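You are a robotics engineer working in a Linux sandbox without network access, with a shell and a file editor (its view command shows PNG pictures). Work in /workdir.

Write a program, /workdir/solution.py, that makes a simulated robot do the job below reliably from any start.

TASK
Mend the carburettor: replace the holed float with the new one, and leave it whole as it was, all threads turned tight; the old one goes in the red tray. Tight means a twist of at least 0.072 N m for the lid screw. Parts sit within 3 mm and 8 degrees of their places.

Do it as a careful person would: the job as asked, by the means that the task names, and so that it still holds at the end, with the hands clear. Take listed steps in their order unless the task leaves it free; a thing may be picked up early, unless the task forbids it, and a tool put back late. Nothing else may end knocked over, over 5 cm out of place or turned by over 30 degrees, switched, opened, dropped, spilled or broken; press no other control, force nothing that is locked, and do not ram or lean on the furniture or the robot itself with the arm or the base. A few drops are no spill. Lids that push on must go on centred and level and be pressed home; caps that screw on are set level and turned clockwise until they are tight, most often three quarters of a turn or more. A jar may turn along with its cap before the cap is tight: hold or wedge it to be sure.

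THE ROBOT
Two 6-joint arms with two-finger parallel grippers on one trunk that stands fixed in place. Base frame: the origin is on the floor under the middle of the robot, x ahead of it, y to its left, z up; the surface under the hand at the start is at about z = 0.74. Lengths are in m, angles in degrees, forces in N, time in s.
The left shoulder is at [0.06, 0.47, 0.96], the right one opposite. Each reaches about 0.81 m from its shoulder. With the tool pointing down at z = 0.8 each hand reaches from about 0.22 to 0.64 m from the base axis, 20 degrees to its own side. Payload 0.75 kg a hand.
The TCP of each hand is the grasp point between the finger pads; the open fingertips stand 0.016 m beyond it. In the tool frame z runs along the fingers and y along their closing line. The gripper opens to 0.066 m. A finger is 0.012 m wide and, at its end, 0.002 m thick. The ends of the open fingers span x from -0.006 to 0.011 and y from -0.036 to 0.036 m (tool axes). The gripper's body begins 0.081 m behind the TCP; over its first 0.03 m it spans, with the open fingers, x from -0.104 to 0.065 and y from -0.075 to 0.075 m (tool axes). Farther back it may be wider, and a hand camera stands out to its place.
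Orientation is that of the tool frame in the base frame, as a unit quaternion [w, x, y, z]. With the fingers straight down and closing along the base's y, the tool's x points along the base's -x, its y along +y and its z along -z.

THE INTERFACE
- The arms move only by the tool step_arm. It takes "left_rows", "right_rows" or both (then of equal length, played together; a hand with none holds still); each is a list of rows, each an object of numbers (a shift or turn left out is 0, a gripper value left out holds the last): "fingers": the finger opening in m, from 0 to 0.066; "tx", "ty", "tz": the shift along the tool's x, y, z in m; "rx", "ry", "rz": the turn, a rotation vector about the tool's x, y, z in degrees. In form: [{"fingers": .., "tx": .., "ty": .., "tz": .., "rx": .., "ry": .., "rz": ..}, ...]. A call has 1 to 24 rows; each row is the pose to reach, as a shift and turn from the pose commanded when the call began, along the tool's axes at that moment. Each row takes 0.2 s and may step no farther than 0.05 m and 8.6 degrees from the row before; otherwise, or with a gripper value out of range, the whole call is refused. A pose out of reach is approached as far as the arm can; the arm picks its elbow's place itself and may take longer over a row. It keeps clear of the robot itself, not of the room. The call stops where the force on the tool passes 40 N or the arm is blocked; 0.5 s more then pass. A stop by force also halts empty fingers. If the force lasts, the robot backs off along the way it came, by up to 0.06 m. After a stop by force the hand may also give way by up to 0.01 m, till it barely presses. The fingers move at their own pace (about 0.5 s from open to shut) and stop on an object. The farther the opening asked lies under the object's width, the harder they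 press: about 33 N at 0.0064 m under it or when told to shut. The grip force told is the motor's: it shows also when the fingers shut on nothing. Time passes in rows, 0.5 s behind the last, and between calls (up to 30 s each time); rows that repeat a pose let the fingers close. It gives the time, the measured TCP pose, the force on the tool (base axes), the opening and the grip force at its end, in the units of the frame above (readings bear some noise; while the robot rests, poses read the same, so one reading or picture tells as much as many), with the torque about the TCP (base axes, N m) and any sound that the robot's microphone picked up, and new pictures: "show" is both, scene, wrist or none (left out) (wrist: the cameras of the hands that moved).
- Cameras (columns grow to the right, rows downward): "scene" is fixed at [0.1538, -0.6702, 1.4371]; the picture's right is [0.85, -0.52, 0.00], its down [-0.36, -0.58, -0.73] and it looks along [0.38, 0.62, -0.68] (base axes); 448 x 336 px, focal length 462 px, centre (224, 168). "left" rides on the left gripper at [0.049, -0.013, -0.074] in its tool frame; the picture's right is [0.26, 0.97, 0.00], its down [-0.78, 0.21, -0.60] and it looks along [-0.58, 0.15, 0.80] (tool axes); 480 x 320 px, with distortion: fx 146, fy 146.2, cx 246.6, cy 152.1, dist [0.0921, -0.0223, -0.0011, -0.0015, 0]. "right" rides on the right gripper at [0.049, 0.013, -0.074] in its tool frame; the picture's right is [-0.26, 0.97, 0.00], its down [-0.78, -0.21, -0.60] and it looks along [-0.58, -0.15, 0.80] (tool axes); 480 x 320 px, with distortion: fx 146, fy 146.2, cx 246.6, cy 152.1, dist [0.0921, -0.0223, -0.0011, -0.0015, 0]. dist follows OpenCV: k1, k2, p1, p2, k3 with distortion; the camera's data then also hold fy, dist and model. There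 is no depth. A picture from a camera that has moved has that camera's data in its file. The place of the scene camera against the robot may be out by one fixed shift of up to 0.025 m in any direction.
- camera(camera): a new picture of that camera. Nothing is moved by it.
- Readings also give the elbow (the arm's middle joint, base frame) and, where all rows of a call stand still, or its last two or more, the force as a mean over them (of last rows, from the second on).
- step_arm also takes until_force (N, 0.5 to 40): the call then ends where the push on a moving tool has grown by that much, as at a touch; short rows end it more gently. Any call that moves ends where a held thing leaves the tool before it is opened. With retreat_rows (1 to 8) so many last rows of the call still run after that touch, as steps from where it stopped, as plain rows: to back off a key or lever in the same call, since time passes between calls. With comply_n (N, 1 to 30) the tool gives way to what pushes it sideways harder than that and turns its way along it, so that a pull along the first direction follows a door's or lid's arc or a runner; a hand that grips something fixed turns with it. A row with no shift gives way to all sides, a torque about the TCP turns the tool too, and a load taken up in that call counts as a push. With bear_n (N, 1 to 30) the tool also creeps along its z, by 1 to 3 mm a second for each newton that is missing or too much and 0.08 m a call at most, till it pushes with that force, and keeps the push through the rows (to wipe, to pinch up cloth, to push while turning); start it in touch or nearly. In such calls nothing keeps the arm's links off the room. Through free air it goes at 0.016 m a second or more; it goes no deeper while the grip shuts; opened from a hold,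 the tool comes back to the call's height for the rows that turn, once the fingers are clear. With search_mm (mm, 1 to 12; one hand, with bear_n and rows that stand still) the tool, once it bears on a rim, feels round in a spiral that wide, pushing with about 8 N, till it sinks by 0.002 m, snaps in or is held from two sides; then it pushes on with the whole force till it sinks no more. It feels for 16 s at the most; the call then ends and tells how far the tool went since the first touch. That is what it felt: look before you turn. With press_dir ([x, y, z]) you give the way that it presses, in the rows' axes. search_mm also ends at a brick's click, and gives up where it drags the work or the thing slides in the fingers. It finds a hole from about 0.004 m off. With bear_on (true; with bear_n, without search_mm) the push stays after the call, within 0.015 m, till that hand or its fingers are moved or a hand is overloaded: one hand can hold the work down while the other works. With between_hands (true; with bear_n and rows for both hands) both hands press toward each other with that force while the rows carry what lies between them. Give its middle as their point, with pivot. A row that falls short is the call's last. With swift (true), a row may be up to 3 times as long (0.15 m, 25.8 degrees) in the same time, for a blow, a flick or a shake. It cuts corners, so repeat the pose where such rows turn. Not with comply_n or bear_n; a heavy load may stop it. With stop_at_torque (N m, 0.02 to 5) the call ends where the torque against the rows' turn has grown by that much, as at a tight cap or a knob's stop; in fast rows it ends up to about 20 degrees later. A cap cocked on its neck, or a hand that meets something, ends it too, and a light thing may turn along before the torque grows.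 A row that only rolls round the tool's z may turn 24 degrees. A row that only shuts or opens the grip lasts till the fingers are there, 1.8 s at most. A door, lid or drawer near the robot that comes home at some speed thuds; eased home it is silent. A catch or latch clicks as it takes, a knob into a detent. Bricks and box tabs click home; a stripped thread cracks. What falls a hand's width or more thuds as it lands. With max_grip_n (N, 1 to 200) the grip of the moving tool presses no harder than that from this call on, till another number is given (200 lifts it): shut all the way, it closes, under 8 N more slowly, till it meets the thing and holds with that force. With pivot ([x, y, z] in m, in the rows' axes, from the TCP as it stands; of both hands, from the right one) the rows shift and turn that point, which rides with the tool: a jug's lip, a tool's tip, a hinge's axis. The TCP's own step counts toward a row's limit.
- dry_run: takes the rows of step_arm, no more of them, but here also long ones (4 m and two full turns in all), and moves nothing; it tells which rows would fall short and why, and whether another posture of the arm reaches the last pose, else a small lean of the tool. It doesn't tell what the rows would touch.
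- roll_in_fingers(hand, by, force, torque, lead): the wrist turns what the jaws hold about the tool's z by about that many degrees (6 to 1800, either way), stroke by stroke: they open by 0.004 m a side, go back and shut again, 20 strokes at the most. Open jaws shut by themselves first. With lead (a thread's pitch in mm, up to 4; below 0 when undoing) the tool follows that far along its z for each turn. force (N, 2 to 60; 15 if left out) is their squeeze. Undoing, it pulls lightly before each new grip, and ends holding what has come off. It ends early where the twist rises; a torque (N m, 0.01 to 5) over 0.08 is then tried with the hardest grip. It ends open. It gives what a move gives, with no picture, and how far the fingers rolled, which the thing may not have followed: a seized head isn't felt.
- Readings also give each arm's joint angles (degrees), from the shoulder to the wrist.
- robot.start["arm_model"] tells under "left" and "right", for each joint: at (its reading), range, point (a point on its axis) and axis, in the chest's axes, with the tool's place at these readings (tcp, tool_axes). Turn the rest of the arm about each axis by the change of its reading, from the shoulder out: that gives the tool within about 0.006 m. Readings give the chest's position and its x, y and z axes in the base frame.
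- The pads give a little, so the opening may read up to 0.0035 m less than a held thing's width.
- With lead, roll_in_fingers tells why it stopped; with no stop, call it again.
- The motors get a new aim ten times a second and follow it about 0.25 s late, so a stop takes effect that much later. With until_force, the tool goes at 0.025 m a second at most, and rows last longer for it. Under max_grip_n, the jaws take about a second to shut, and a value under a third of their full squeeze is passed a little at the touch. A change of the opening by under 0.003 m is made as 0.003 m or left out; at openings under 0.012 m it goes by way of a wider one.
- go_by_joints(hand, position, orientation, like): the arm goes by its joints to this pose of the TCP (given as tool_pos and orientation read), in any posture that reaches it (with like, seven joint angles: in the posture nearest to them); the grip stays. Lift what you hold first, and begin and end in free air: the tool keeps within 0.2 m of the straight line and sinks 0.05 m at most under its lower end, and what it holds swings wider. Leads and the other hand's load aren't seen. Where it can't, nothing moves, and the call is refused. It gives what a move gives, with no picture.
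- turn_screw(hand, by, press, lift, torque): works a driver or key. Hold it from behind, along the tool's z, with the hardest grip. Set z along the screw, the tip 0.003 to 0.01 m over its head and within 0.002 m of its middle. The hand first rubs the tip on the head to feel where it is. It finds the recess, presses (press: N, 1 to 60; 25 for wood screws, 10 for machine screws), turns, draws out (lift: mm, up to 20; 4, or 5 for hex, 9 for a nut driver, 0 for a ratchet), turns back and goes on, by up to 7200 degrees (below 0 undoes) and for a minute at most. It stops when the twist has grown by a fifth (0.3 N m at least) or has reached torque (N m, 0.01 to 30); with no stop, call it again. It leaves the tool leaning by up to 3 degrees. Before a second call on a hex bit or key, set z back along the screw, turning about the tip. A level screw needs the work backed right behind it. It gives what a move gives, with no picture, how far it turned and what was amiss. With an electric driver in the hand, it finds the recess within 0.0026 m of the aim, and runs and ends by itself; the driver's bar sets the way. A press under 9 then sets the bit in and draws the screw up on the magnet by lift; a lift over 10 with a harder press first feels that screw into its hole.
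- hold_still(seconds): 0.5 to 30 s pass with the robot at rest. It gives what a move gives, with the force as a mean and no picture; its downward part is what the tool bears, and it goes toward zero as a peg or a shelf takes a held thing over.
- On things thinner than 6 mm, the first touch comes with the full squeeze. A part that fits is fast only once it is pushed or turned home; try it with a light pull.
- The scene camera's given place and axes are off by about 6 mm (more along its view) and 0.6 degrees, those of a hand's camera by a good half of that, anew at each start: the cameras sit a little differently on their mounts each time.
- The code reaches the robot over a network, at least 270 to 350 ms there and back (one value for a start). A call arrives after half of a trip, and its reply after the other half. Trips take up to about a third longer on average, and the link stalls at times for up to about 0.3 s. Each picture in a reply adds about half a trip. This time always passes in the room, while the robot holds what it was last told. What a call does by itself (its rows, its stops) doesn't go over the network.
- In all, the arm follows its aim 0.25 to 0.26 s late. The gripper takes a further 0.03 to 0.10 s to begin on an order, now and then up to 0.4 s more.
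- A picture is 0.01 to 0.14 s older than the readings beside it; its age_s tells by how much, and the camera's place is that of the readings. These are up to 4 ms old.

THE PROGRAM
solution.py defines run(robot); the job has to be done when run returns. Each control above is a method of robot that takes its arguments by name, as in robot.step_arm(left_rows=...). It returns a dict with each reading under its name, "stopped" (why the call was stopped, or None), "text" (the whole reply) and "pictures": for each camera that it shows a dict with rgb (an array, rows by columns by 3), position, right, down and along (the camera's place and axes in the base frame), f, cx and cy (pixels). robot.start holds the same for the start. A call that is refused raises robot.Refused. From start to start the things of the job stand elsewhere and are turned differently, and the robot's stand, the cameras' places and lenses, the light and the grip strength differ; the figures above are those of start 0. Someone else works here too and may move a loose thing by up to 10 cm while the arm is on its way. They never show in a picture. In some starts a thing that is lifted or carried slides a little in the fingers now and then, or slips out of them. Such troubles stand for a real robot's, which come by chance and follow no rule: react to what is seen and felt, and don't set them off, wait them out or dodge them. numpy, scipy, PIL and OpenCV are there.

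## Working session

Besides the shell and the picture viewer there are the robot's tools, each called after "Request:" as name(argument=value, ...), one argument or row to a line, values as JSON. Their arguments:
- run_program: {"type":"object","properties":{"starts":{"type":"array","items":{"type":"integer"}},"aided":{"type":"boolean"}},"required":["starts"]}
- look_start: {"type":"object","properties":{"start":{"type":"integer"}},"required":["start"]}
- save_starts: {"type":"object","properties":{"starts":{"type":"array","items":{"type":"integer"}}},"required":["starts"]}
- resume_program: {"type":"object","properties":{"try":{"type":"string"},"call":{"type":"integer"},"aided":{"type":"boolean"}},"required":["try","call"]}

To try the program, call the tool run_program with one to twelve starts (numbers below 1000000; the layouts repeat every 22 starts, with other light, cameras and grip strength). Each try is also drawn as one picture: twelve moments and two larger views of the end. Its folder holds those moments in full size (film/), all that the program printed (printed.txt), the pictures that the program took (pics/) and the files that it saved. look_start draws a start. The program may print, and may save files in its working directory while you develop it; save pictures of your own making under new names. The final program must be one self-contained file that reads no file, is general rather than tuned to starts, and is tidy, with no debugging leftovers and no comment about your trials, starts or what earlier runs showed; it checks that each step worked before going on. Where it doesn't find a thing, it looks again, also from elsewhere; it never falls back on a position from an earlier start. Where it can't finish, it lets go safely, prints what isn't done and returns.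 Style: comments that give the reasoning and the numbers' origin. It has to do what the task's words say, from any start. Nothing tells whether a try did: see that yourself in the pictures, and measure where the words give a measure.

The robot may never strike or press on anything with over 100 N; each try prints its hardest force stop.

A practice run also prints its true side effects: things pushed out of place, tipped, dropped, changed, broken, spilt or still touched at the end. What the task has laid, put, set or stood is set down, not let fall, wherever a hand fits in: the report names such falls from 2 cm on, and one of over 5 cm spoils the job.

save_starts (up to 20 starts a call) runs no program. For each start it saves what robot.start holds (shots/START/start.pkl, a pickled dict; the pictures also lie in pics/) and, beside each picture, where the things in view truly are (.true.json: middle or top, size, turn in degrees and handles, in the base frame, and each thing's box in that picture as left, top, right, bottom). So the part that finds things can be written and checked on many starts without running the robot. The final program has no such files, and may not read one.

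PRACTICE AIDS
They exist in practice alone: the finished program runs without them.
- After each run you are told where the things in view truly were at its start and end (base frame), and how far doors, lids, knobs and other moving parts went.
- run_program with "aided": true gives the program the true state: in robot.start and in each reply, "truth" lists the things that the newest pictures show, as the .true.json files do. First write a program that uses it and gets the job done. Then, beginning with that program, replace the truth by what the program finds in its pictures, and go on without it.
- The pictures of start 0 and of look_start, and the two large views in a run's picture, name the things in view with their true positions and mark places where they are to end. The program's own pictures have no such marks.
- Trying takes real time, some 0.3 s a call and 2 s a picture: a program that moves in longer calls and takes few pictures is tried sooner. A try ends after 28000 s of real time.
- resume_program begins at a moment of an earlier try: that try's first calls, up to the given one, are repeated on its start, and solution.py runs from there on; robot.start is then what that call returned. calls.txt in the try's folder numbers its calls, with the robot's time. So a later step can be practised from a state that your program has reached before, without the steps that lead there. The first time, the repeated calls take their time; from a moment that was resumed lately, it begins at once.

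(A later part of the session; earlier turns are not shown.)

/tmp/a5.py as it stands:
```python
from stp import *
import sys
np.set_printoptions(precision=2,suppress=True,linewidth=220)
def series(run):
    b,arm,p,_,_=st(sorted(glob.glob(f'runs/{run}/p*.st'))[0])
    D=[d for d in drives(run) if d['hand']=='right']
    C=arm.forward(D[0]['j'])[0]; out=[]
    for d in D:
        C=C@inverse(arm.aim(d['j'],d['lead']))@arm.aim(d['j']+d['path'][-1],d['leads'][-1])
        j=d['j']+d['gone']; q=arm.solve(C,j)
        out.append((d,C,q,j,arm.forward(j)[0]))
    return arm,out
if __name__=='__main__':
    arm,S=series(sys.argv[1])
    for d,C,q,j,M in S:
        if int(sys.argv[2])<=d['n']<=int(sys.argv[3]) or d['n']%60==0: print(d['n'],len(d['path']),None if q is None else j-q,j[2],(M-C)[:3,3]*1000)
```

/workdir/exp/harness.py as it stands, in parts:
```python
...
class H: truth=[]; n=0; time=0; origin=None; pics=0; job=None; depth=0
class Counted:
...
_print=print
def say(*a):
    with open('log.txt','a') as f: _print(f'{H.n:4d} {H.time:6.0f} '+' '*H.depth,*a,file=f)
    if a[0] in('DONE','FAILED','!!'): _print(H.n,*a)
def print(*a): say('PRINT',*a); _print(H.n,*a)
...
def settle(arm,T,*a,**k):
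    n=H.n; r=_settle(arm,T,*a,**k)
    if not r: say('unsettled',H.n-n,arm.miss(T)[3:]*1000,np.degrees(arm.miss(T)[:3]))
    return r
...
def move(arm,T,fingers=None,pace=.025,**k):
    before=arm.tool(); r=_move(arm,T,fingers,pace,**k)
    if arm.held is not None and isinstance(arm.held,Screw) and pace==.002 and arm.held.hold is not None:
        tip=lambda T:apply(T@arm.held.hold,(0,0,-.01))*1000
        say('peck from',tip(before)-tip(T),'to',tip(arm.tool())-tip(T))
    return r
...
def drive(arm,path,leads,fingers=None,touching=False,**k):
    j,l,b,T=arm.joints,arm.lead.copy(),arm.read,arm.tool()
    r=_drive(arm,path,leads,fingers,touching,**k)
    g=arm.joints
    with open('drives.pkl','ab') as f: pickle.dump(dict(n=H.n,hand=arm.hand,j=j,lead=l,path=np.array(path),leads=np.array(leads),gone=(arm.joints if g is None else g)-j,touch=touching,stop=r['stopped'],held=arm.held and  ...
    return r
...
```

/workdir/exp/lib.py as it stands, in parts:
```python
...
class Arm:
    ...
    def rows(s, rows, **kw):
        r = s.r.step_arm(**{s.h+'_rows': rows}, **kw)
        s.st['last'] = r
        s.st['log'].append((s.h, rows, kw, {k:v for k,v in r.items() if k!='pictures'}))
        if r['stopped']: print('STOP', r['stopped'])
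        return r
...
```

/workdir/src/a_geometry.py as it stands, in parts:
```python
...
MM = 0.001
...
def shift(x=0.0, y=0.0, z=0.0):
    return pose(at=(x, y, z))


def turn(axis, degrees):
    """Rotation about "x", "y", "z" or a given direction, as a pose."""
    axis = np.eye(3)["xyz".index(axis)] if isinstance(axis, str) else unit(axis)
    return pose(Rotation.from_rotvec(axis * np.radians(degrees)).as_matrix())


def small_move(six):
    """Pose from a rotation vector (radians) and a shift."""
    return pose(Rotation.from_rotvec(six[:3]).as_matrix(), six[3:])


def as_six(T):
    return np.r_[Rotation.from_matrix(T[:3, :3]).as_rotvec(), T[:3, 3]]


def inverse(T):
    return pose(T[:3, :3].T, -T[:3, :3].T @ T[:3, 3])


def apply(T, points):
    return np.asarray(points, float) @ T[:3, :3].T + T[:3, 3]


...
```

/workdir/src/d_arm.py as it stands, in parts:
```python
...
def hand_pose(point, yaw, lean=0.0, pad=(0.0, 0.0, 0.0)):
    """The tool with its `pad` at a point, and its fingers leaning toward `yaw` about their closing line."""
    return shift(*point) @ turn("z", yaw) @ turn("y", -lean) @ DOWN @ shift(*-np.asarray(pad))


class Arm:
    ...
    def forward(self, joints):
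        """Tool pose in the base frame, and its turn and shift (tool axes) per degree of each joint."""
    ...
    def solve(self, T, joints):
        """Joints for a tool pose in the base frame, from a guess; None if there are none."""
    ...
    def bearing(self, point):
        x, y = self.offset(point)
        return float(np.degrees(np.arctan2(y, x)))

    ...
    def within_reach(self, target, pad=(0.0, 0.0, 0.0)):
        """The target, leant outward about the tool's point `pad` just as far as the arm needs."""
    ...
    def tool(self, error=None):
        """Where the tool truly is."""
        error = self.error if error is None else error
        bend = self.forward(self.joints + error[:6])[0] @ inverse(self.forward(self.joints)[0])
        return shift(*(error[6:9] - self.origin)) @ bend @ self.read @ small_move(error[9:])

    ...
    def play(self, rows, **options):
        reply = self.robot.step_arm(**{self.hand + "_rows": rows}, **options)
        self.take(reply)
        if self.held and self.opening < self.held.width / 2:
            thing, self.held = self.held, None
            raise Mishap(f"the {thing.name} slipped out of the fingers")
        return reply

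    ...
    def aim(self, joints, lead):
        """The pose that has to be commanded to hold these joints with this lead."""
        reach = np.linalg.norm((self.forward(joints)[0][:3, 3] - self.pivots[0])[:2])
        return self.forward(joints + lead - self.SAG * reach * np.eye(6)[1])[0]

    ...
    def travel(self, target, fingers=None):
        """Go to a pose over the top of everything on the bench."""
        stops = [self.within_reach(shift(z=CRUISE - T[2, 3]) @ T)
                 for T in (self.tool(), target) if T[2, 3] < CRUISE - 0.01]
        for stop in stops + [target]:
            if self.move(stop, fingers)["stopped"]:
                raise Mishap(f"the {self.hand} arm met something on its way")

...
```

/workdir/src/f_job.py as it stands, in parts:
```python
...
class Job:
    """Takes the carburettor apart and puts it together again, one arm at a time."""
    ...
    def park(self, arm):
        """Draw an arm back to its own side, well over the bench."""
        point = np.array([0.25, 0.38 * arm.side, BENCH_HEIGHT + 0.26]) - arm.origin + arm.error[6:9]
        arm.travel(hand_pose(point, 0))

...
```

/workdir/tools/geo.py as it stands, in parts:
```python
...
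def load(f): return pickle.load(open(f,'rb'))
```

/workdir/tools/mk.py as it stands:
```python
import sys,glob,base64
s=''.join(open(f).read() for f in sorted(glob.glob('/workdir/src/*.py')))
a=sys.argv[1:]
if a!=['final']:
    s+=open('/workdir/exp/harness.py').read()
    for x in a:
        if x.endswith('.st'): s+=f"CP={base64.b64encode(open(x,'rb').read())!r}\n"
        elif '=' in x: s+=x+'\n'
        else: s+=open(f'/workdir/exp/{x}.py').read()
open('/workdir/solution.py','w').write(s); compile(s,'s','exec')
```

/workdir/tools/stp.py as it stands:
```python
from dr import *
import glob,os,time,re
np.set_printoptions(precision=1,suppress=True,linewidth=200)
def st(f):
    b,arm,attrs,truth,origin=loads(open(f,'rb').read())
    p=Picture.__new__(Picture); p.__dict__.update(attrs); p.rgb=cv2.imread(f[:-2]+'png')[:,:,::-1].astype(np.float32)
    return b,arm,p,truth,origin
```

```bash
cd /workdir && cat > /tmp/a6.py <<'E'
import sys; sys.path.insert(0,'/tmp')
from a5 import *
R={}
for r in sorted(glob.glob('runs/05[56]_*')):
    if r.endswith(('start2','start5')): continue
    arm,S=series(r[5:]); rows=[]
    for (d0,C0,q0,j0,M0),(d,C,q,j,M) in zip(S,S[1:]):
        if q is None or q0 is None: continue
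        rows.append(np.r_[d['n'],len(d['path']),d['touch'],d0['touch'],j-q,j0-q0,q-q0,j,d['gone'],d['T1'][2,3]])
    R[r]=np.array(rows)
pickle.dump(R,open('/tmp/res.pkl','wb'))
E
./py /tmp/a6.py; cat > /tmp/a7.py <<'E'
import pickle,numpy as np
np.set_printoptions(precision=2,suppress=True,linewidth=220)
R=pickle.load(open('/tmp/res.pkl','rb'))
for r,A in R.items():
    e,e0,dq,j,g=[A[:,4+6*k:10+6*k] for k in range(5)]
    s=r[5:]
    for lo,hi in((22,33),(33,45),(45,60),(60,99)):
        m=(A[:,2]==0)&(j[:,2]>lo)&(j[:,2]<hi)
        if m.sum()>12: s+=f' | {lo} n{m.sum()} e5 {e[m,4].mean():.2f}±{e[m,4].std():.2f} e4±{e[m,3].std():.2f} e6±{e[m,5].std():.2f}'
    print(s)
A=R['runs/056_start3']
e,e0,dq,j,g=[A[:,4+6*k:10+6*k] for k in range(5)]
m=(A[:,2]==0)&(A[:,3]==0)&(j[:,2]>22)&(j[:,2]<36)&(A[:,1]<=6)&(np.abs(dq).max(1)<5)
X=np.c_[np.ones(m.sum()),e0[m][:,[1,2,4]],dq[m][:,[1,2,4]]]
for k in (1,2,4):
    c=np.linalg.lstsq(X,e[m,k],rcond=None)[0]; print(k,m.sum(),c,e[m,k].std(),(e[m,k]-X@c).std())
E
python /tmp/a7.py
```

```text
055_start1 | 22 n65 e5 1.47±0.50 e4±0.17 e6±0.18 | 33 n18 e5 0.78±0.38 e4±0.13 e6±0.27 | 45 n49 e5 0.61±0.28 e4±0.16 e6±0.24 | 60 n104 e5 0.43±0.25 e4±0.32 e6±0.20
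055_start19 | 22 n44 e5 1.33±0.40 e4±0.12 e6±0.25 | 60 n51 e5 0.38±0.28 e4±0.13 e6±0.26
055_start9 | 33 n55 e5 1.14±0.44 e4±0.22 e6±0.28 | 45 n105 e5 0.74±0.31 e4±0.21 e6±0.22 | 60 n67 e5 0.47±0.28 e4±0.19 e6±0.28
056_start10 | 22 n27 e5 1.24±0.47 e4±0.14 e6±0.31 | 33 n66 e5 0.91±0.44 e4±0.19 e6±0.22 | 45 n137 e5 0.60±0.30 e4±0.22 e6±0.25 | 60 n62 e5 0.50±0.31 e4±0.37 e6±0.29
056_start11 | 45 n49 e5 0.50±0.27 e4±0.16 e6±0.29 | 60 n115 e5 0.36±0.27 e4±0.25 e6±0.26
056_start13 | 45 n45 e5 0.50±0.29 e4±0.15 e6±0.23 | 60 n132 e5 0.39±0.25 e4±0.26 e6±0.32
056_start14 | 45 n68 e5 0.37±0.28 e4±0.15 e6±0.26 | 60 n150 e5 0.31±0.27 e4±0.30 e6±0.29
056_start16 | 45 n47 e5 0.59±0.33 e4±0.16 e6±0.30 | 60 n153 e5 0.42±0.28 e4±0.26 e6±0.26
056_start3 | 22 n176 e5 1.12±0.56 e4±0.12 e6±0.20 | 33 n53 e5 0.49±0.39 e4±0.16 e6±0.19 | 45 n41 e5 0.42±0.44 e4±0.14 e6±0.19 | 60 n137 e5 0.28±0.29 e4±0.25 e6±0.28
056_start8 | 22 n35 e5 -3.09±2.33 e4±0.82 e6±27.49 | 33 n16 e5 -2.77±3.14 e4±0.58 e6±38.42 | 45 n63 e5 -1.32±1.44 e4±0.89 e6±39.73 | 60 n82 e5 -4.66±13.11 e4±5.98 e6±40.37
1 176 [ 0.28  0.79 -0.02 -0.06 -0.56 -0.04 -0.14] 0.8876761005471608 0.41123212028047035
2 176 [-0.94 -0.02  0.71  0.44  0.11 -0.06 -0.06] 0.9805055852282505 0.827781598225164
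4 176 [ 0.53  0.06 -0.26 -0.13 -0.11 -0.16 -0.19] 0.5949547077976037 0.5371583609400404
```

```bash
cd /workdir && cat > /tmp/a8.py <<'E'
import pickle,numpy as np
np.set_printoptions(precision=2,suppress=True,linewidth=220)
R=pickle.load(open('/tmp/res.pkl','rb'))
out={}
for r,A in R.items():
    if r.endswith('start8'): continue
    e,e0,dq,j,g=[A[:,4+6*k:10+6*k] for k in range(5)]
    small=(A[:,2]==0)&(np.abs(dq).max(1)<4)&(j[:,2]>22)
    db=np.array([0.33,0.68,0.52,0.10,0.12,0.05])
    n=e+db*np.sign(g)
    for lag in (1,2,3,5):
        for i in range(lag,len(A)):
            if small[i-lag+1:i+1].all() and not A[i-lag,2]:
                out.setdefault((lag,j[i,2]>45),[]).append(np.r_[(n[i]-n[i-lag])[3:],A[i,1],np.abs(dq[i]).max(),j[i,2]])
for k in sorted(out):
    a=np.array(out[k]); print(k,len(a),a[:,:3].std(0),a[:,5].mean())
for w in (0,1):
  a=np.array(out[1,w])
  for lo,hi in((0,.3),(.3,.6),(.6,1),(1,2),(2,4)):
    m=(a[:,4]>lo)&(a[:,4]<=hi); print(w,lo,m.sum(),a[m,:3].std(0),a[m,5].mean())
  for rows in (2,5,6,8):
    m=a[:,3]==rows
    if m.sum()>5: print(w,'rows',rows,m.sum(),a[m,:3].std(0))
E
python /tmp/a8.py
```

```text
(1, np.False_) 347 [0.19 0.73 0.17] 32.401729106628245
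(1, np.True_) 947 [0.21 0.37 0.2 ] 67.29598732840549
(2, np.False_) 282 [0.2  0.73 0.23] 32.36347517730496
(2, np.True_) 744 [0.23 0.4  0.29] 67.40255376344086
(3, np.False_) 238 [0.22 0.79 0.27] 32.17857142857143
(3, np.True_) 585 [0.23 0.41 0.33] 67.27196581196581
(5, np.False_) 176 [0.19 0.77 0.27] 32.09090909090909
(5, np.True_) 377 [0.23 0.39 0.33] 66.71883289124668
0 0 32 [0.14 0.47 0.18] 34.715625
0 0.3 94 [0.19 0.6  0.14] 31.939361702127663
0 0.6 114 [0.18 0.83 0.15] 32.23508771929824
0 1 71 [0.22 0.85 0.19] 31.478873239436627
0 2 36 [0.21 0.63 0.21] 33.900000000000006
0 rows 2 283 [0.19 0.72 0.16]
0 rows 5 29 [0.19 0.76 0.22]
0 rows 6 12 [0.22 0.93 0.13]
1 0 158 [0.19 0.34 0.17] 68.01582278481013
1 0.3 221 [0.21 0.36 0.2 ] 66.43393665158372
1 0.6 245 [0.21 0.4  0.17] 66.66081632653061
1 1 176 [0.21 0.41 0.21] 68.2909090909091
1 2 147 [0.21 0.31 0.27] 67.68571428571428
1 rows 2 740 [0.21 0.38 0.19]
1 rows 5 44 [0.18 0.35 0.18]
1 rows 6 20 [0.15 0.35 0.13]
```

```bash
cd /workdir && cat > exp/n1.py <<'E'

def run(robot):
    robot=Counted(robot); job=Job(robot); arm=job.arms[0]; job.park(job.arms[1])
    np.set_printoptions(precision=2,suppress=True,linewidth=250)
    P=np.array([0.43,-0.02,0.14])
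    arm.travel(hand_pose(P+(0,0,.04),90)); arm.move(hand_pose(P,90),pace=.005)
    def seq(name,rows,n=12):
        J=[arm.joints]
        for k in range(n):
            arm.play(rows(k)); J.append(arm.joints)
        J=np.array(J); _print(name,J[0]); 
        for k in (1,2,3,4,5): _print('  ',k,' '.join(f'{x:4.1f}' for x in J[1:,k]-J[0,k]))
    seq('zero',lambda k:[{'tx':0.0}])
    seq('tiny',lambda k:[{'tx':1e-5*(-1)**k}])
    seq('0.1mm alt',lambda k:[{'tx':1e-4*(-1)**k}])
    seq('0.2mm steps',lambda k:[{'tx':2e-4}],16)
    seq('1mm z alt',lambda k:[{'tz':1e-3*(-1)**k}])
    seq('roll 1 alt',lambda k:[{'rz':1.0*(-1)**k}])
    seq('3mm z alt',lambda k:[{'tz':3e-3*(-1)**k}])
    seq('3mm z alt hold',lambda k:[{'tz':3e-3*(-1)**k}]*6)
    seq('3mm z there and back',lambda k:[{'tz':3e-3},{'tz':0.0}])
E
python tools/mk.py n1
```

```text
(no output)
```

Request:
run_program(
  starts=[3],
  aided=true,
)

```text
start 3: the program ran to its end; ended at 147 s after 115 calls; force stops 0; side effects: none; picture: runs/057_start3/film.png
truly, at the start (base frame, m): new float middle [0.51, 0.106, 0.766], turned 136.0 degrees; float chamber lid middle [0.433, -0.04, 0.821], turned -90.0 degrees; lid screw middle [0.433, -0.009, 0.806], turned -90.0 degrees; lid screw middle [0.433, -0.071, 0.806], turned -90.0 degrees; red tray top [0.378, 0.084, 0.744], turned -126.0 degrees; cross screwdriver middle [0.326, -0.198, 0.755], turned 76.0 degrees; screw block middle [0.455, -0.192, 0.746], turned -90.0 degrees; red tray middle [0.378, 0.084, 0.751], turned 54.0 degrees; finned head middle [0.348, -0.4, 0.755], turned -90.0 degrees; new barrel middle [0.506, -0.415, 0.778], turned -90.0 degrees; carburettor leaflet middle [0.684, -0.105, 0.873], turned -89.0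 degrees; brass washer middle [0.328, -0.51, 0.757], turned -90.0 degrees; head nut middle [0.276, -0.51, 0.754], turned -90.0 degrees
truly, at the end (base frame, m): new float middle [0.51, 0.106, 0.766], turned 136.0 degrees; float chamber lid middle [0.433, -0.04, 0.821], turned -90.0 degrees; lid screw middle [0.433, -0.009, 0.806], turned -90.0 degrees; lid screw middle [0.433, -0.071, 0.806], turned -90.0 degrees; red tray top [0.378, 0.084, 0.744], turned -126.0 degrees; red tray middle [0.378, 0.084, 0.751], turned 54.0 degrees; screw block middle [0.455, -0.192, 0.746], turned -90.0 degrees; cross screwdriver middle [0.326, -0.198, 0.755], turned 76.0 degrees; carburettor leaflet middle [0.684, -0.105, 0.873], turned -89.0 degrees; finned head middle [0.348, -0.4, 0.755], turned -90.0 degrees; new barrel middle [0.506, -0.415, 0.778], turned -90.0 degrees
.2 -0.2 -0.2
   4  0.0  0.0  0.0  0.0  0.0  0.0  0.4  0.4  0.5  0.3  0.3  0.3
   5 -0.1 -0.1 -0.1 -0.1 -0.1 -0.1 -0.1 -0.1 -0.1 -0.2 -0.2 -0.2
0.2mm steps [ 50.7  57.4  32.6  -0.3  90.6 -39.7]
   1  0.0  0.0  0.0  0.1  0.1  0.0  0.0  0.0  0.0  0.0  0.0 -0.4 -0.5 -0.5 -0.5 -0.5
   2  0.0 -0.2 -0.1  0.6  1.2  1.2  1.1  1.0  1.0  1.0  1.0  2.0  2.1  2.1  2.1  2.1
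   3  0.0  0.0  0.0  0.0  0.0  0.0  0.0  0.0  0.0  0.0  0.0  0.0  0.0  0.0  0.0  0.0
   4  0.0  0.2  0.0 -0.4 -0.7 -0.7 -0.4 -0.3 -0.3 -0.4 -0.4 -1.0 -1.0 -1.0 -1.0 -1.0
   5  0.0  0.0  0.0 -0.1 -0.1 -0.1 -0.1 -0.1 -0.1 -0.1 -0.1 -0.1 -0.1 -0.1 -0.1 -0.1
1mm z alt [ 50.7  56.9  34.7  -0.3  89.6 -39.8]
   1  0.0  0.0 -0.2 -0.2 -0.2 -0.2 -0.2 -0.2 -0.6 -0.6 -0.6 -0.6
   2  0.1  0.1  0.3  0.4  0.4  0.4  0.4  0.4  1.3  0.9  0.9  0.9
   3  0.0  0.0  0.0  0.0  0.0  0.0  0.0  0.0  0.0  0.0  0.0  0.0
   4 -0.2 -0.1 -0.3 -0.3 -0.4 -0.3 -0.3 -0.3 -0.8 -0.3 -0.3 -0.3
   5  0.0  0.0  0.0  0.0  0.0  0.0  0.0  0.0  0.0  0.0  0.0  0.0
roll 1 alt [ 50.7  56.3  35.6  -0.3  89.3 -39.8]
   1 -0.1 -0.1 -0.1 -0.1 -0.1 -0.1 -0.1 -0.1 -0.1  0.0 -0.1 -0.1
   2 -0.3 -0.3 -1.0 -1.0 -1.0 -1.0 -1.0 -1.9 -1.4  0.0 -0.9 -1.0
   3  0.1  0.2  0.2  0.1  0.2  0.1  0.2  0.0  0.2  0.1  0.2  0.0
   4  0.3  0.4  0.6  0.7  0.7  0.7  0.7  1.2  0.6 -0.4  0.7  0.2
   5  0.2 -0.1  0.1 -0.1  0.1 -0.1  0.1 -0.1  0.0 -0.2  0.0 -0.2
3mm z alt [ 50.7  56.2  34.6  -0.3  89.5 -40. ]
   1  0.1  0.1  0.1  0.1  0.1  0.1  0.1  0.1  0.1  0.1  0.1  0.0
   2  0.6  0.9  1.7  1.6  1.3  1.1  1.1  1.1  1.6  1.5  1.3  1.0
   3  0.0  0.0  0.0  0.0  0.0  0.0  0.0  0.0  0.0  0.0  0.0  0.0
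   4 -0.6 -0.6 -1.2 -0.6 -0.9 -0.4 -0.8 -0.8 -1.1 -0.6 -0.9 -0.2
   5  0.0  0.0  0.0  0.0  0.0  0.0  0.0  0.0  0.0 -0.1 -0.1 -0.1
3mm z alt hold [ 50.7  56.2  35.6  -0.3  89.3 -40.1]
   1  0.1  0.0  0.0  0.0  0.0  0.0  0.1  0.1  0.1  0.1  0.1  0.1
   2 -0.1 -0.7 -0.8 -1.3 -1.4 -1.3 -0.4 -0.4  0.0  0.2  0.2  0.3
   3  0.1  0.1  0.1  0.1  0.1  0.1  0.1  0.1  0.1  0.1  0.1  0.1
   4 -0.2  0.4  0.4  0.8  0.4  0.4 -0.3  0.1 -0.6 -0.4 -0.6 -0.3
   5  0.0  0.0  0.0  0.0  0.0  0.0  0.0  0.0  0.0  0.0  0.0  0.0
3mm z there and back [ 50.7  56.3  35.9  -0.2  89.  -40.1]
   1  0.0  0.0 -0.1 -0.1 -0.1 -0.1 -0.1 -0.2 -0.1 -0.1 -0.1 -0.1
   2  0.2  0.3  0.4  0.2 -0.6 -0.7 -1.1 -1.1 -0.5 -0.5 -0.6 -0.5
   3  0.0  0.0  0.0  0.0  0.0  0.0  0.0  0.0  0.0  0.0  0.0  0.0
   4 -0.2 -0.1 -0.3  0.1  0.4  0.3  0.7  0.8  0.3  0.5  0.3  0.4
   5  0.0  0.0  0.0  0.0  0.0  0.0  0.0  0.0  0.0  0.0  0.0  0.0
```

```bash
cd /workdir && head -19 runs/057_start3/printed.txt; head -12 runs/057_start3/calls.txt
```

```text
zero [ 50.7  57.5  33.3  -0.1  90.3 -39.5]
   1  0.0  0.0  0.0  0.0  0.0  0.0  0.0  0.0  0.0  0.0  0.0  0.0
   2  0.0  0.0  0.0  0.0  0.0  0.0  0.0  0.0  0.0  0.0  0.0  0.0
   3  0.0  0.0  0.0  0.0  0.0  0.0  0.0  0.0  0.0  0.0  0.0  0.0
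   4  0.0  0.0  0.0  0.0  0.0  0.0  0.0  0.0  0.0  0.0  0.0  0.0
   5  0.0  0.0  0.0  0.0  0.0  0.0  0.0  0.0  0.0  0.0  0.0  0.0
tiny [ 50.7  57.5  33.3  -0.1  90.3 -39.5]
   1  0.0  0.0  0.0  0.0  0.0  0.0  0.0  0.0  0.0  0.0  0.0  0.0
   2  0.0  0.0  0.0  0.0  0.0  0.0  0.0  0.0  0.0  0.0  0.0  0.0
   3  0.0  0.0  0.0  0.0  0.0  0.0  0.0  0.0  0.0  0.0  0.0  0.0
   4  0.0  0.0  0.0  0.0  0.0  0.0  0.0  0.0  0.0  0.0  0.0  0.0
   5  0.0  0.0  0.0  0.0  0.0  0.0  0.0  0.0  0.0  0.0  0.0  0.0
0.1mm alt [ 50.7  57.5  33.3  -0.1  90.3 -39.5]
   1  0.0  0.0  0.0  0.0  0.0  0.0 -0.1 -0.1 -0.1 -0.1 -0.1 -0.1
   2  0.0  0.0  0.0  0.0  0.0  0.0 -0.6 -0.6 -0.6 -0.7 -0.7 -0.7
   3  0.0  0.0  0.0  0.0  0.0  0.0 -0.2 -0.2 -0.2 -0.2 -0.2 -0.2
   4  0.0  0.0  0.0  0.0  0.0  0.0  0.4  0.4  0.5  0.3  0.3  0.3
   5 -0.1 -0.1 -0.1 -0.1 -0.1 -0.1 -0.1 -0.1 -0.1 -0.2 -0.2 -0.2
0.2mm steps [ 50.7  57.4  32.6  -0.3  90.6 -39.7]
1 3.1 s step_arm
2 7.4 s step_arm
3 10.8 s step_arm
4 11.8 s step_arm
5 12.9 s step_arm
6 14.0 s step_arm
7 15.1 s step_arm
8 16.1 s step_arm
9 17.2 s step_arm
10 18.3 s step_arm
11 19.5 s step_arm
12 20.6 s step_arm
```

```bash
cd /workdir && cat > exp/n2.py <<'E'

def run(robot):
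    robot=Counted(robot); job=Job(robot); arm=job.arms[0]; job.park(job.arms[1])
    np.set_printoptions(precision=2,suppress=True,linewidth=250)
    tip=np.array([.003,0,.026])
    k=int(abs(robot.start['right_tool_pos'][2])*1e4)
    def row(T):
        six=as_six(T); return dict(zip(("rx","ry","rz","tx","ty","tz"),map(float,np.r_[np.degrees(six[:3]),six[3:]])))
    for P in (np.array([0.433,-0.009,0.14]),np.array([0.46,-0.12,0.14])):
        at=lambda h: hand_pose(P+(0,0,h),90,0,tip)
        b=turn('z',-arm.bearing(P))[:3,:3]
        def err(h): return b@(apply(arm.tool(),tip)-P-(0,0,h))*1000
        def joints_for(d,use):
            T,S=arm.forward(arm.joints); J=T[:3,:3]@(S[3:]+np.cross(S[:3].T,tip).T)
            c=np.zeros(6); c[use]=np.linalg.solve(J[:,use],d); return c
        def A(): arm.settle(at(.003),.5*MM,1*MM,tries=15); arm.move(at(-.005),pace=.002,touching=True)
        def sh(n,gain=1.0):
            arm.settle(at(.003),.5*MM,1.5*MM,tries=15)
            d=P+(0,0,-.005)-apply(arm.tool(),tip); c=joints_for(d*(gain,gain,1),[1,3,4])
            lead=arm.DEAD_BAND*np.clip(c/.05,-1,1); lead[[0,2]]=arm.lead[[0,2]]*0
            arm.drive([c*(i+1)/n for i in range(n)],[lead]*n,touching=True)
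        def E():
            arm.move(at(.022),pace=.006); h=.022
            for g,h2 in ((1,.016),(.5,.011),(.33,.007),(.25,.003),(.2,-.005)):
                d=(P+(0,0,h)-apply(arm.tool(),tip))*g+(0,0,h2-h); h=h2
                d=arm.aim(arm.joints,arm.lead)[:3,:3].T@d
                arm.play([row(shift(*d*s)) for s in (.3,.6,.85,1)])
        def F():
            arm.move(at(.022),pace=.006); arm.move(at(.004),pace=.006); arm.move(at(-.005),pace=.002)
        arm.travel(at(.04))
        for name,f in (('A',A),('B1',lambda:sh(1)),('B4',lambda:sh(4)),('E',E),('F',F)):
            R=[];n0=H.n
            for k in range(10):
                arm.move(arm.within_reach(at(.035),tip))
                if name not in 'EF': arm.move(at(.012),pace=.006)
                f(); R.append(err(-.005))
            R=np.array(R); say('RES',name,round(arm.joints[2]),H.n-n0,R.round(2).tolist())
E
python tools/mk.py n2
```

```text
(no output)
```

Request:
run_program(
  starts=[3,4,5,6],
  aided=true,
)

```text
start 3: the program crashed; ended at 3 s after 1 calls; force stops 0; side effects: none; picture: runs/058_start3/film.png
truly, at the start (base frame, m): new float middle [0.51, 0.106, 0.766], turned 136.0 degrees; float chamber lid middle [0.433, -0.04, 0.821], turned -90.0 degrees; lid screw middle [0.433, -0.009, 0.806], turned -90.0 degrees; lid screw middle [0.433, -0.071, 0.806], turned -90.0 degrees; red tray top [0.378, 0.084, 0.744], turned -126.0 degrees; cross screwdriver middle [0.326, -0.198, 0.755], turned 76.0 degrees; screw block middle [0.455, -0.192, 0.746], turned -90.0 degrees; red tray middle [0.378, 0.084, 0.751], turned 54.0 degrees; finned head middle [0.348, -0.4, 0.755], turned -90.0 degrees; new barrel middle [0.506, -0.415, 0.778], turned -90.0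 degrees; carburettor leaflet middle [0.684, -0.105, 0.873], turned -89.0 degrees; brass washer middle [0.328, -0.51, 0.757], turned -90.0 degrees; head nut middle [0.276, -0.51, 0.754], turned -90.0 degrees
truly, at the end (base frame, m): new float middle [0.51, 0.106, 0.766], turned 136.0 degrees; float chamber lid middle [0.433, -0.04, 0.821], turned -90.0 degrees; lid screw middle [0.433, -0.009, 0.806], turned -90.0 degrees; lid screw middle [0.433, -0.071, 0.806], turned -90.0 degrees; red tray top [0.378, 0.084, 0.744], turned -126.0 degrees; cross screwdriver middle [0.326, -0.198, 0.755], turned 76.0 degrees; screw block middle [0.455, -0.192, 0.746], turned -90.0 degrees; red tray middle [0.378, 0.084, 0.751], turned 54.0 degrees; finned head middle [0.348, -0.4, 0.755], turned -90.0 degrees; new barrel middle [0.506, -0.415, 0.778], turned -90.0 degrees; carburettor leaflet middle [0.684, -0.105, 0.873], turned -89.0 degrees; brass washer middle [0.328, -0.51, 0.757], turned -90.0 degrees; head nut middle [0.276, -0.51, 0.754], turned -90.0 degrees
Traceback (most recent call last):
  File "solution.py", line 1895, in run
    arm.travel(at(.04))
    ~~~~~~~~~~^^^^^^^^^
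  File "solution.py", line 798, in travel
    if self.move(stop, fingers)["stopped"]:
       ~~~~~~~~~^^^^^^^^^^^^^^^
  File "solution.py", line 1835, in move
    before=arm.tool(); r=_move(arm,T,fingers,pace,**k)
                         ~~~~~^^^^^^^^^^^^^^^^^^^^^^^^
  File "solution.py", line 783, in move
    raise Mishap(f"the {self.hand} hand cannot reach that far")
<run_path>.Mishap: the right hand cannot reach that far

start 4: the program crashed; ended at 5 s after 1 calls; force stops 0; side effects: none; picture: runs/058_start4/film.png
truly, at the start (base frame, m): new float middle [0.483, -0.065, 0.766], turned -107.0 degrees; float chamber lid middle [0.483, -0.19, 0.821], turned -90.0 degrees; lid screw middle [0.483, -0.159, 0.806], turned -90.0 degrees; lid screw middle [0.483, -0.221, 0.806], turned -90.0 degrees; red tray top [0.344, -0.039, 0.744], turned 70.0 degrees; red tray middle [0.344, -0.039, 0.751], turned -110.0 degrees; cross screwdriver middle [0.358, -0.304, 0.755], turned 51.0 degrees; screw block middle [0.547, -0.358, 0.746], turned -103.0 degrees; finned head middle [0.398, -0.55, 0.755], turned -90.0 degrees; new barrel middle [0.556, -0.565, 0.778], turned -90.0 degrees; carburettor leaflet middle [0.72, -0.249, 0.873], turned -94.0 degrees; brass washer middle [0.378, -0.66, 0.757], turned -90.0 degrees; new piston middle [0.483, -0.675, 0.762], turned -90.0 degrees; head nut middle [0.326, -0.66, 0.754], turned -90.0 degrees; black plug cap middle [0.568, -0.675, 0.761], turned -90.0 degrees; brass washer middle [0.378, -0.707, 0.757], turned -90.0 degrees
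truly, at the end (base frame, m): new float middle [0.483, -0.065, 0.766], turned -107.0 degrees; float chamber lid middle [0.483, -0.19, 0.821], turned -90.0 degrees; lid screw middle [0.483, -0.159, 0.806], turned -90.0 degrees; lid screw middle [0.483, -0.221, 0.806], turned -90.0 degrees; red tray top [0.344, -0.039, 0.744], turned 70.0 degrees; cross screwdriver middle [0.358, -0.304, 0.755], turned 51.0 degrees; screw block middle [0.547, -0.358, 0.746], turned -103.0 degrees; finned head middle [0.398, -0.55, 0.755], turned -90.0 degrees; new barrel middle [0.556, -0.565, 0.778], turned -90.0 degrees; carburettor leaflet middle [0.72, -0.249, 0.873], turned -94.0 degrees; brass washer middle [0.378, -0.66, 0.757], turned -90.0 degrees; new piston middle [0.483, -0.675, 0.762], turned -90.0 degrees; head nut middle [0.326, -0.66, 0.754], turned -90.0 degrees; black plug cap middle [0.568, -0.675, 0.761], turned -90.0 degrees; red tray middle [0.344, -0.039, 0.751], turned -110.0 degrees; brass washer middle [0.378, -0.707, 0.757], turned -90.0 degrees
Traceback (most recent call last):
  File "solution.py", line 1895, in run
    arm.travel(at(.04))
    ~~~~~~~~~~^^^^^^^^^
  File "solution.py", line 798, in travel
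    if self.move(stop, fingers)["stopped"]:
       ~~~~~~~~~^^^^^^^^^^^^^^^
  File "solution.py", line 1835, in move
    before=arm.tool(); r=_move(arm,T,fingers,pace,**k)
                         ~~~~~^^^^^^^^^^^^^^^^^^^^^^^^
  File "solution.py", line 783, in move
    raise Mishap(f"the {self.hand} hand cannot reach that far")
<run_path>.Mishap: the right hand cannot reach that far

start 5: the program crashed; ended at 4 s after 1 calls; force stops 0; side effects: none; picture: runs/058_start5/film.png
truly, at the start (base frame, m): new float middle [0.546, -0.057, 0.766], turned -163.0 degrees; float chamber lid middle [0.533, -0.19, 0.821], turned -90.0 degrees; red tray top [0.409, -0.036, 0.744], turned 84.0 degrees; red tray middle [0.409, -0.036, 0.751], turned -96.0 degrees; cross screwdriver middle [0.428, -0.334, 0.755], turned 59.0 degrees; screw block middle [0.572, -0.327, 0.746], turned -108.0 degrees
truly, at the end (base frame, m): new float middle [0.546, -0.057, 0.766], turned -163.0 degrees; float chamber lid middle [0.533, -0.19, 0.821], turned -90.0 degrees; red tray top [0.409, -0.036, 0.744], turned 84.0 degrees; cross screwdriver middle [0.428, -0.334, 0.755], turned 59.0 degrees; red tray middle [0.409, -0.036, 0.751], turned -96.0 degrees; screw block middle [0.572, -0.327, 0.746], turned -108.0 degrees
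Traceback (most recent call last):
  File "solution.py", line 1895, in run
    arm.travel(at(.04))
    ~~~~~~~~~~^^^^^^^^^
  File "solution.py", line 798, in travel
    if self.move(stop, fingers)["stopped"]:
       ~~~~~~~~~^^^^^^^^^^^^^^^
  File "solution.py", line 1835, in move
    before=arm.tool(); r=_move(arm,T,fingers,pace,**k)
                         ~~~~~^^^^^^^^^^^^^^^^^^^^^^^^
  File "solution.py", line 783, in move
    raise Mishap(f"the {self.hand} hand cannot reach that far")
<run_path>.Mishap: the right hand cannot reach that far

start 6: the program crashed; ended at 4 s after 1 calls; force stops 0; side effects: none; picture: runs/058_start6/film.png
truly, at the start (base frame, m): new float middle [0.519, 0.017, 0.766], turned -140.0 degrees; float chamber lid middle [0.483, -0.19, 0.821], turned -90.0 degrees; red tray top [0.4, -0.051, 0.744], turned -120.0 degrees; red tray middle [0.4, -0.051, 0.751], turned 60.0 degrees; cross screwdriver middle [0.337, -0.268, 0.755], turned 58.0 degrees; screw block middle [0.488, -0.352, 0.746], turned -100.0 degrees; finned head middle [0.398, -0.55, 0.755], turned -90.0 degrees; carburettor leaflet middle [0.716, -0.191, 0.873], turned -81.0 degrees; new barrel middle [0.556, -0.565, 0.778], turned -90.0 degrees
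truly, at the end (base frame, m): new float middle [0.519, 0.017, 0.766], turned -140.0 degrees; float chamber lid middle [0.483, -0.19, 0.821], turned -90.0 degrees; red tray top [0.4, -0.051, 0.744], turned -120.0 degrees; cross screwdriver middle [0.337, -0.268, 0.755], turned 58.0 degrees; screw block middle [0.488, -0.352, 0.746], turned -100.0 degrees; finned head middle [0.398, -0.55, 0.755], turned -90.0 degrees; red tray middle [0.4, -0.051, 0.751], turned 60.0 degrees; carburettor leaflet middle [0.716, -0.191, 0.873], turned -81.0 degrees; new barrel middle [0.556, -0.565, 0.778], turned -90.0 degrees
Traceback (most recent call last):
  File "solution.py", line 1895, in run
    arm.travel(at(.04))
    ~~~~~~~~~~^^^^^^^^^
  File "solution.py", line 798, in travel
    if self.move(stop, fingers)["stopped"]:
       ~~~~~~~~~^^^^^^^^^^^^^^^
  File "solution.py", line 1835, in move
    before=arm.tool(); r=_move(arm,T,fingers,pace,**k)
                         ~~~~~^^^^^^^^^^^^^^^^^^^^^^^^
  File "solution.py", line 783, in move
    raise Mishap(f"the {self.hand} hand cannot reach that far")
<run_path>.Mishap: the right hand cannot reach that far
```

```bash
cd /workdir; cat > /tmp/a9.py <<'E'
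import glob,numpy as np,sys
np.set_printoptions(precision=2,suppress=True,linewidth=220)
R={}
for f in glob.glob(f'runs/{sys.argv[1]}_*/log.txt'):
    for l in open(f):
        if 'RES' in l:
            w=l[l.index('RES'):].split(None,4); R.setdefault((int(w[2])>42,w[1]),[]).append((int(w[3]),eval(w[4])))
for k in sorted(R):
    a=np.vstack([x[1] for x in R[k]]); r=np.linalg.norm(a[:,:2],axis=1)
    print(k,len(a),'calls',sum(x[0] for x in R[k])/len(a),'mean',a.mean(0),'std',a.std(0),'<1.2',(r<1.2).mean(),'<2.4',(r<2.4).mean())
E
python /tmp/a9.py 058
```

```text
(no output)
```

```bash
cd /workdir && sed -i 's/0.433,-0.009,0.14/0.43,-0.012,0.075/; s/0.46,-0.12,0.14/0.42,-0.07,0.08/; s/arm.travel(at(.04))/arm.travel(arm.within_reach(at(.04),tip))/; s/for k in range(10)/for k in range(15)/; s/arm.move(at(.022),pace=.006)/arm.move(arm.within_reach(at(.022),tip),pace=.006)/' exp/n2.py && python tools/mk.py n2
```

```text
(no output)
```

Request:
run_program(
  starts=[4,26],
  aided=true,
)

```text
start 4: the program ran to its end; ended at 2381 s after 1482 calls; force stops 0; side effects: none; picture: runs/059_start4/film.png
truly, at the start (base frame, m): new float middle [0.483, -0.065, 0.766], turned -107.0 degrees; float chamber lid middle [0.483, -0.19, 0.821], turned -90.0 degrees; lid screw middle [0.483, -0.159, 0.806], turned -90.0 degrees; lid screw middle [0.483, -0.221, 0.806], turned -90.0 degrees; red tray top [0.344, -0.039, 0.744], turned 70.0 degrees; red tray middle [0.344, -0.039, 0.751], turned -110.0 degrees; cross screwdriver middle [0.358, -0.304, 0.755], turned 51.0 degrees; screw block middle [0.547, -0.358, 0.746], turned -103.0 degrees; finned head middle [0.398, -0.55, 0.755], turned -90.0 degrees; new barrel middle [0.556,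 -0.565, 0.778], turned -90.0 degrees; carburettor leaflet middle [0.72, -0.249, 0.873], turned -94.0 degrees; brass washer middle [0.378, -0.66, 0.757], turned -90.0 degrees; new piston middle [0.483, -0.675, 0.762], turned -90.0 degrees; head nut middle [0.326, -0.66, 0.754], turned -90.0 degrees; black plug cap middle [0.568, -0.675, 0.761], turned -90.0 degrees; brass washer middle [0.378, -0.707, 0.757], turned -90.0 degrees
truly, at the end (base frame, m): new float middle [0.483, -0.065, 0.766], turned -107.0 degrees; float chamber lid middle [0.483, -0.19, 0.821], turned -90.0 degrees; lid screw middle [0.483, -0.159, 0.806], turned -90.0 degrees; red tray top [0.344, -0.039, 0.744], turned 70.0 degrees; red tray middle [0.344, -0.039, 0.751], turned -110.0 degrees; cross screwdriver middle [0.358, -0.304, 0.755], turned 51.0 degrees; screw block middle [0.547, -0.358, 0.746], turned -103.0 degrees; carburettor leaflet middle [0.72, -0.249, 0.873], turned -94.0 degrees

start 26: the program ran to its end; ended at 2136 s after 1326 calls; force stops 0; side effects: none; picture: runs/059_start26/film.png
truly, at the start (base frame, m): new float middle [0.483, -0.065, 0.766], turned -107.0 degrees; float chamber lid middle [0.483, -0.19, 0.821], turned -90.0 degrees; red tray top [0.344, -0.039, 0.744], turned 70.0 degrees; red tray middle [0.344, -0.039, 0.751], turned -110.0 degrees; cross screwdriver middle [0.358, -0.304, 0.755], turned 51.0 degrees; screw block middle [0.547, -0.358, 0.746], turned -103.0 degrees; finned head middle [0.398, -0.55, 0.755], turned -90.0 degrees; new barrel middle [0.556, -0.565, 0.778], turned -90.0 degrees
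truly, at the end (base frame, m): new float middle [0.483, -0.065, 0.766], turned -107.0 degrees; float chamber lid middle [0.483, -0.19, 0.821], turned -90.0 degrees; lid screw middle [0.483, -0.159, 0.806], turned -90.0 degrees; red tray top [0.344, -0.039, 0.744], turned 70.0 degrees; red tray middle [0.344, -0.039, 0.751], turned -110.0 degrees; cross screwdriver middle [0.358, -0.304, 0.755], turned 51.0 degrees; screw block middle [0.547, -0.358, 0.746], turned -103.0 degrees; carburettor leaflet middle [0.72, -0.249, 0.873], turned -94.0 degrees
```

```bash
cd /workdir; python /tmp/a9.py 059
```

```text
(False, 'A') 30 calls 14.233333333333333 mean [-1.64 -0.41 -2.43] std [1.71 0.85 4.44] <1.2 0.2 <2.4 0.6
(False, 'B1') 30 calls 14.2 mean [0.62 0.03 1.02] std [1.43 0.46 3.79] <1.2 0.4 <2.4 0.8333333333333334
(False, 'B4') 30 calls 14.533333333333333 mean [0.84 0.05 0.64] std [1.73 0.41 3.42] <1.2 0.5 <2.4 0.7666666666666667
(False, 'E') 30 calls 7.0 mean [-0.66  0.47 -1.67] std [0.88 0.72 2.75] <1.2 0.5666666666666667 <2.4 0.9333333333333333
(False, 'F') 30 calls 4.0 mean [-0.89  0.11 -2.03] std [1.36 0.62 3.59] <1.2 0.43333333333333335 <2.4 0.8666666666666667
(True, 'A') 30 calls 11.466666666666667 mean [-0.55  0.09 -0.71] std [1.27 0.56 1.94] <1.2 0.6 <2.4 0.9
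(True, 'B1') 30 calls 7.6 mean [ 0.38 -0.05  0.21] std [0.97 0.42 1.9 ] <1.2 0.7666666666666667 <2.4 0.9666666666666667
(True, 'B4') 30 calls 9.166666666666666 mean [ 0.38  0.02 -0.18] std [1.38 0.56 1.53] <1.2 0.4666666666666667 <2.4 0.9333333333333333
(True, 'E') 30 calls 7.0 mean [0.07 0.4  0.86] std [0.67 0.46 1.24] <1.2 0.8 <2.4 1.0
(True, 'F') 30 calls 4.0 mean [-0.92 -0.6  -1.6 ] std [0.86 0.56 1.16] <1.2 0.5333333333333333 <2.4 0.9
```

```bash
cd /workdir && cat > /tmp/a10.py <<'E'
import sys; sys.path.insert(0,'/tmp')
from a5 import *
from scipy.optimize import least_squares
for r in sorted(glob.glob('runs/05[56]_*')):
    if r.endswith(('start2','start5','start8')): continue
    arm,S=series(r[5:])
    U=[(d,C,j) for d,C,q,j,M in S if q is not None and not d['touch'] and len(d['path'])>3 and j[2]>25]
    # find the rigid offset G of the commanded pose together with dead bands and sag, linearly
    X=[];Y=[];K=[];Z=[]
    for d,C,j in U:
        q=arm.solve(C,j); T,Sl=arm.forward(q)
        Gs=np.array([as_six(inverse(C)@small_move(1e-5*e)@C)/1e-5 for e in np.eye(6)]).T
        Jg=np.linalg.solve(Sl,Gs)
        last=(d['path'][-1]-d['path'][-3]); sg=np.sign(last)
        reach=np.linalg.norm((T[:3,3]-arm.pivots[0])[:2])
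        for k in range(6):
            if abs(d['path'][-1][k])>0.8 and sg[k]==np.sign(d['path'][-1][k]):
                big=abs(last[k])>1.5
                X.append(np.r_[Jg[k],-sg[k]*np.eye(12)[k+6*big],(k==1)*reach,(k==2)*np.cos(np.radians(j[1]+j[2]-90)),k==4,(k==3)*np.sin(np.radians(j[5])),(k==4)*np.cos(np.radians(j[5]))]);Y.append(j[k]-q[k]);K.append(k)
    X,Y,K=map(np.array,(X,Y,K)); c=np.linalg.lstsq(X,Y,rcond=None)[0]; res=Y-X@c
    print(r[5:],'db small',c[6:12],'big',c[12:18],'sag',c[18:],'res',np.array([res[K==k].std() for k in range(6)]))
E
./py /tmp/a10.py | tr -s ' '
```

```text
055_start1 db small [0.33 0.79 0.34 0.1 0.07 0.33] big [ 0.39 0.65 0.46 -0. 0.06 0.27] sag [ 3.32 0.37 0.35 -0.04 0.02] res [0.12 0.24 0.38 0.07 0.28 0.16]
055_start19 db small [ 0.36 0.83 0.46 -0.48 0.14 0.22] big [ 0.33 0.73 0.55 -0. 0.14 0.37] sag [ 2.77 0.48 0.44 -0.16 -0.41] res [0.12 0.26 0.53 0.08 0.36 0.14]
055_start9 db small [0.34 0.76 0.37 0.22 0.12 0.27] big [ 0.32 0.91 0.56 -0. 0.15 0.44] sag [ 2.46 0.54 0.19 -0. 0.03] res [0.09 0.4 0.56 0.05 0.34 0.13]
056_start10 db small [ 0.28 0.8 0.29 -0.01 0.06 0.33] big [0.36 0.71 0.44 0. 0.15 0.32] sag [ 3.43 0.4 0.3 -0. -0.02] res [0.12 0.26 0.44 0. 0.31 0.19]
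056_start11 db small [ 0.34 0.75 0.38 -0.24 0.12 0.39] big [ 0.36 0.79 0.4 -0. 0.21 0.41] sag [ 2.79 0.61 0.17 0.19 -0.09] res [0.14 0.18 0.29 0. 0.26 0.18]
056_start13 db small [ 0.27 0.78 0.35 -0.1 0.02 0.35] big [ 0.29 0.83 0.52 -0. 0.04 0.42] sag [ 3.21 0.68 -0.05 -0.63 0.15] res [0.09 0.21 0.38 0. 0.27 0.16]
056_start14 db small [0.27 0.75 0.44 0.06 0.08 0.24] big [ 0.35 0.71 0.51 -0. 0.07 0.36] sag [ 2.82 0.31 0.07 0.15 -0.05] res [0.11 0.19 0.31 0.08 0.25 0.19]
056_start16 db small [0.33 0.8 0.44 1.75 0.07 0.3 ] big [ 0.42 0.73 0.54 -0. 0.1 0.41] sag [ 3.45 0.55 0.23 -1.89 -0.12] res [0.12 0.25 0.32 0.17 0.25 0.17]
056_start3 db small [0.25 0.75 0.4 0.05 0.13 0.33] big [ 0.35 0.81 0.7 -0. 0.18 0.38] sag [ 3.24 0.49 0.13 -0.28 -0.1 ] res [0.14 0.32 0.7 0.06 0.45 0.19]
```

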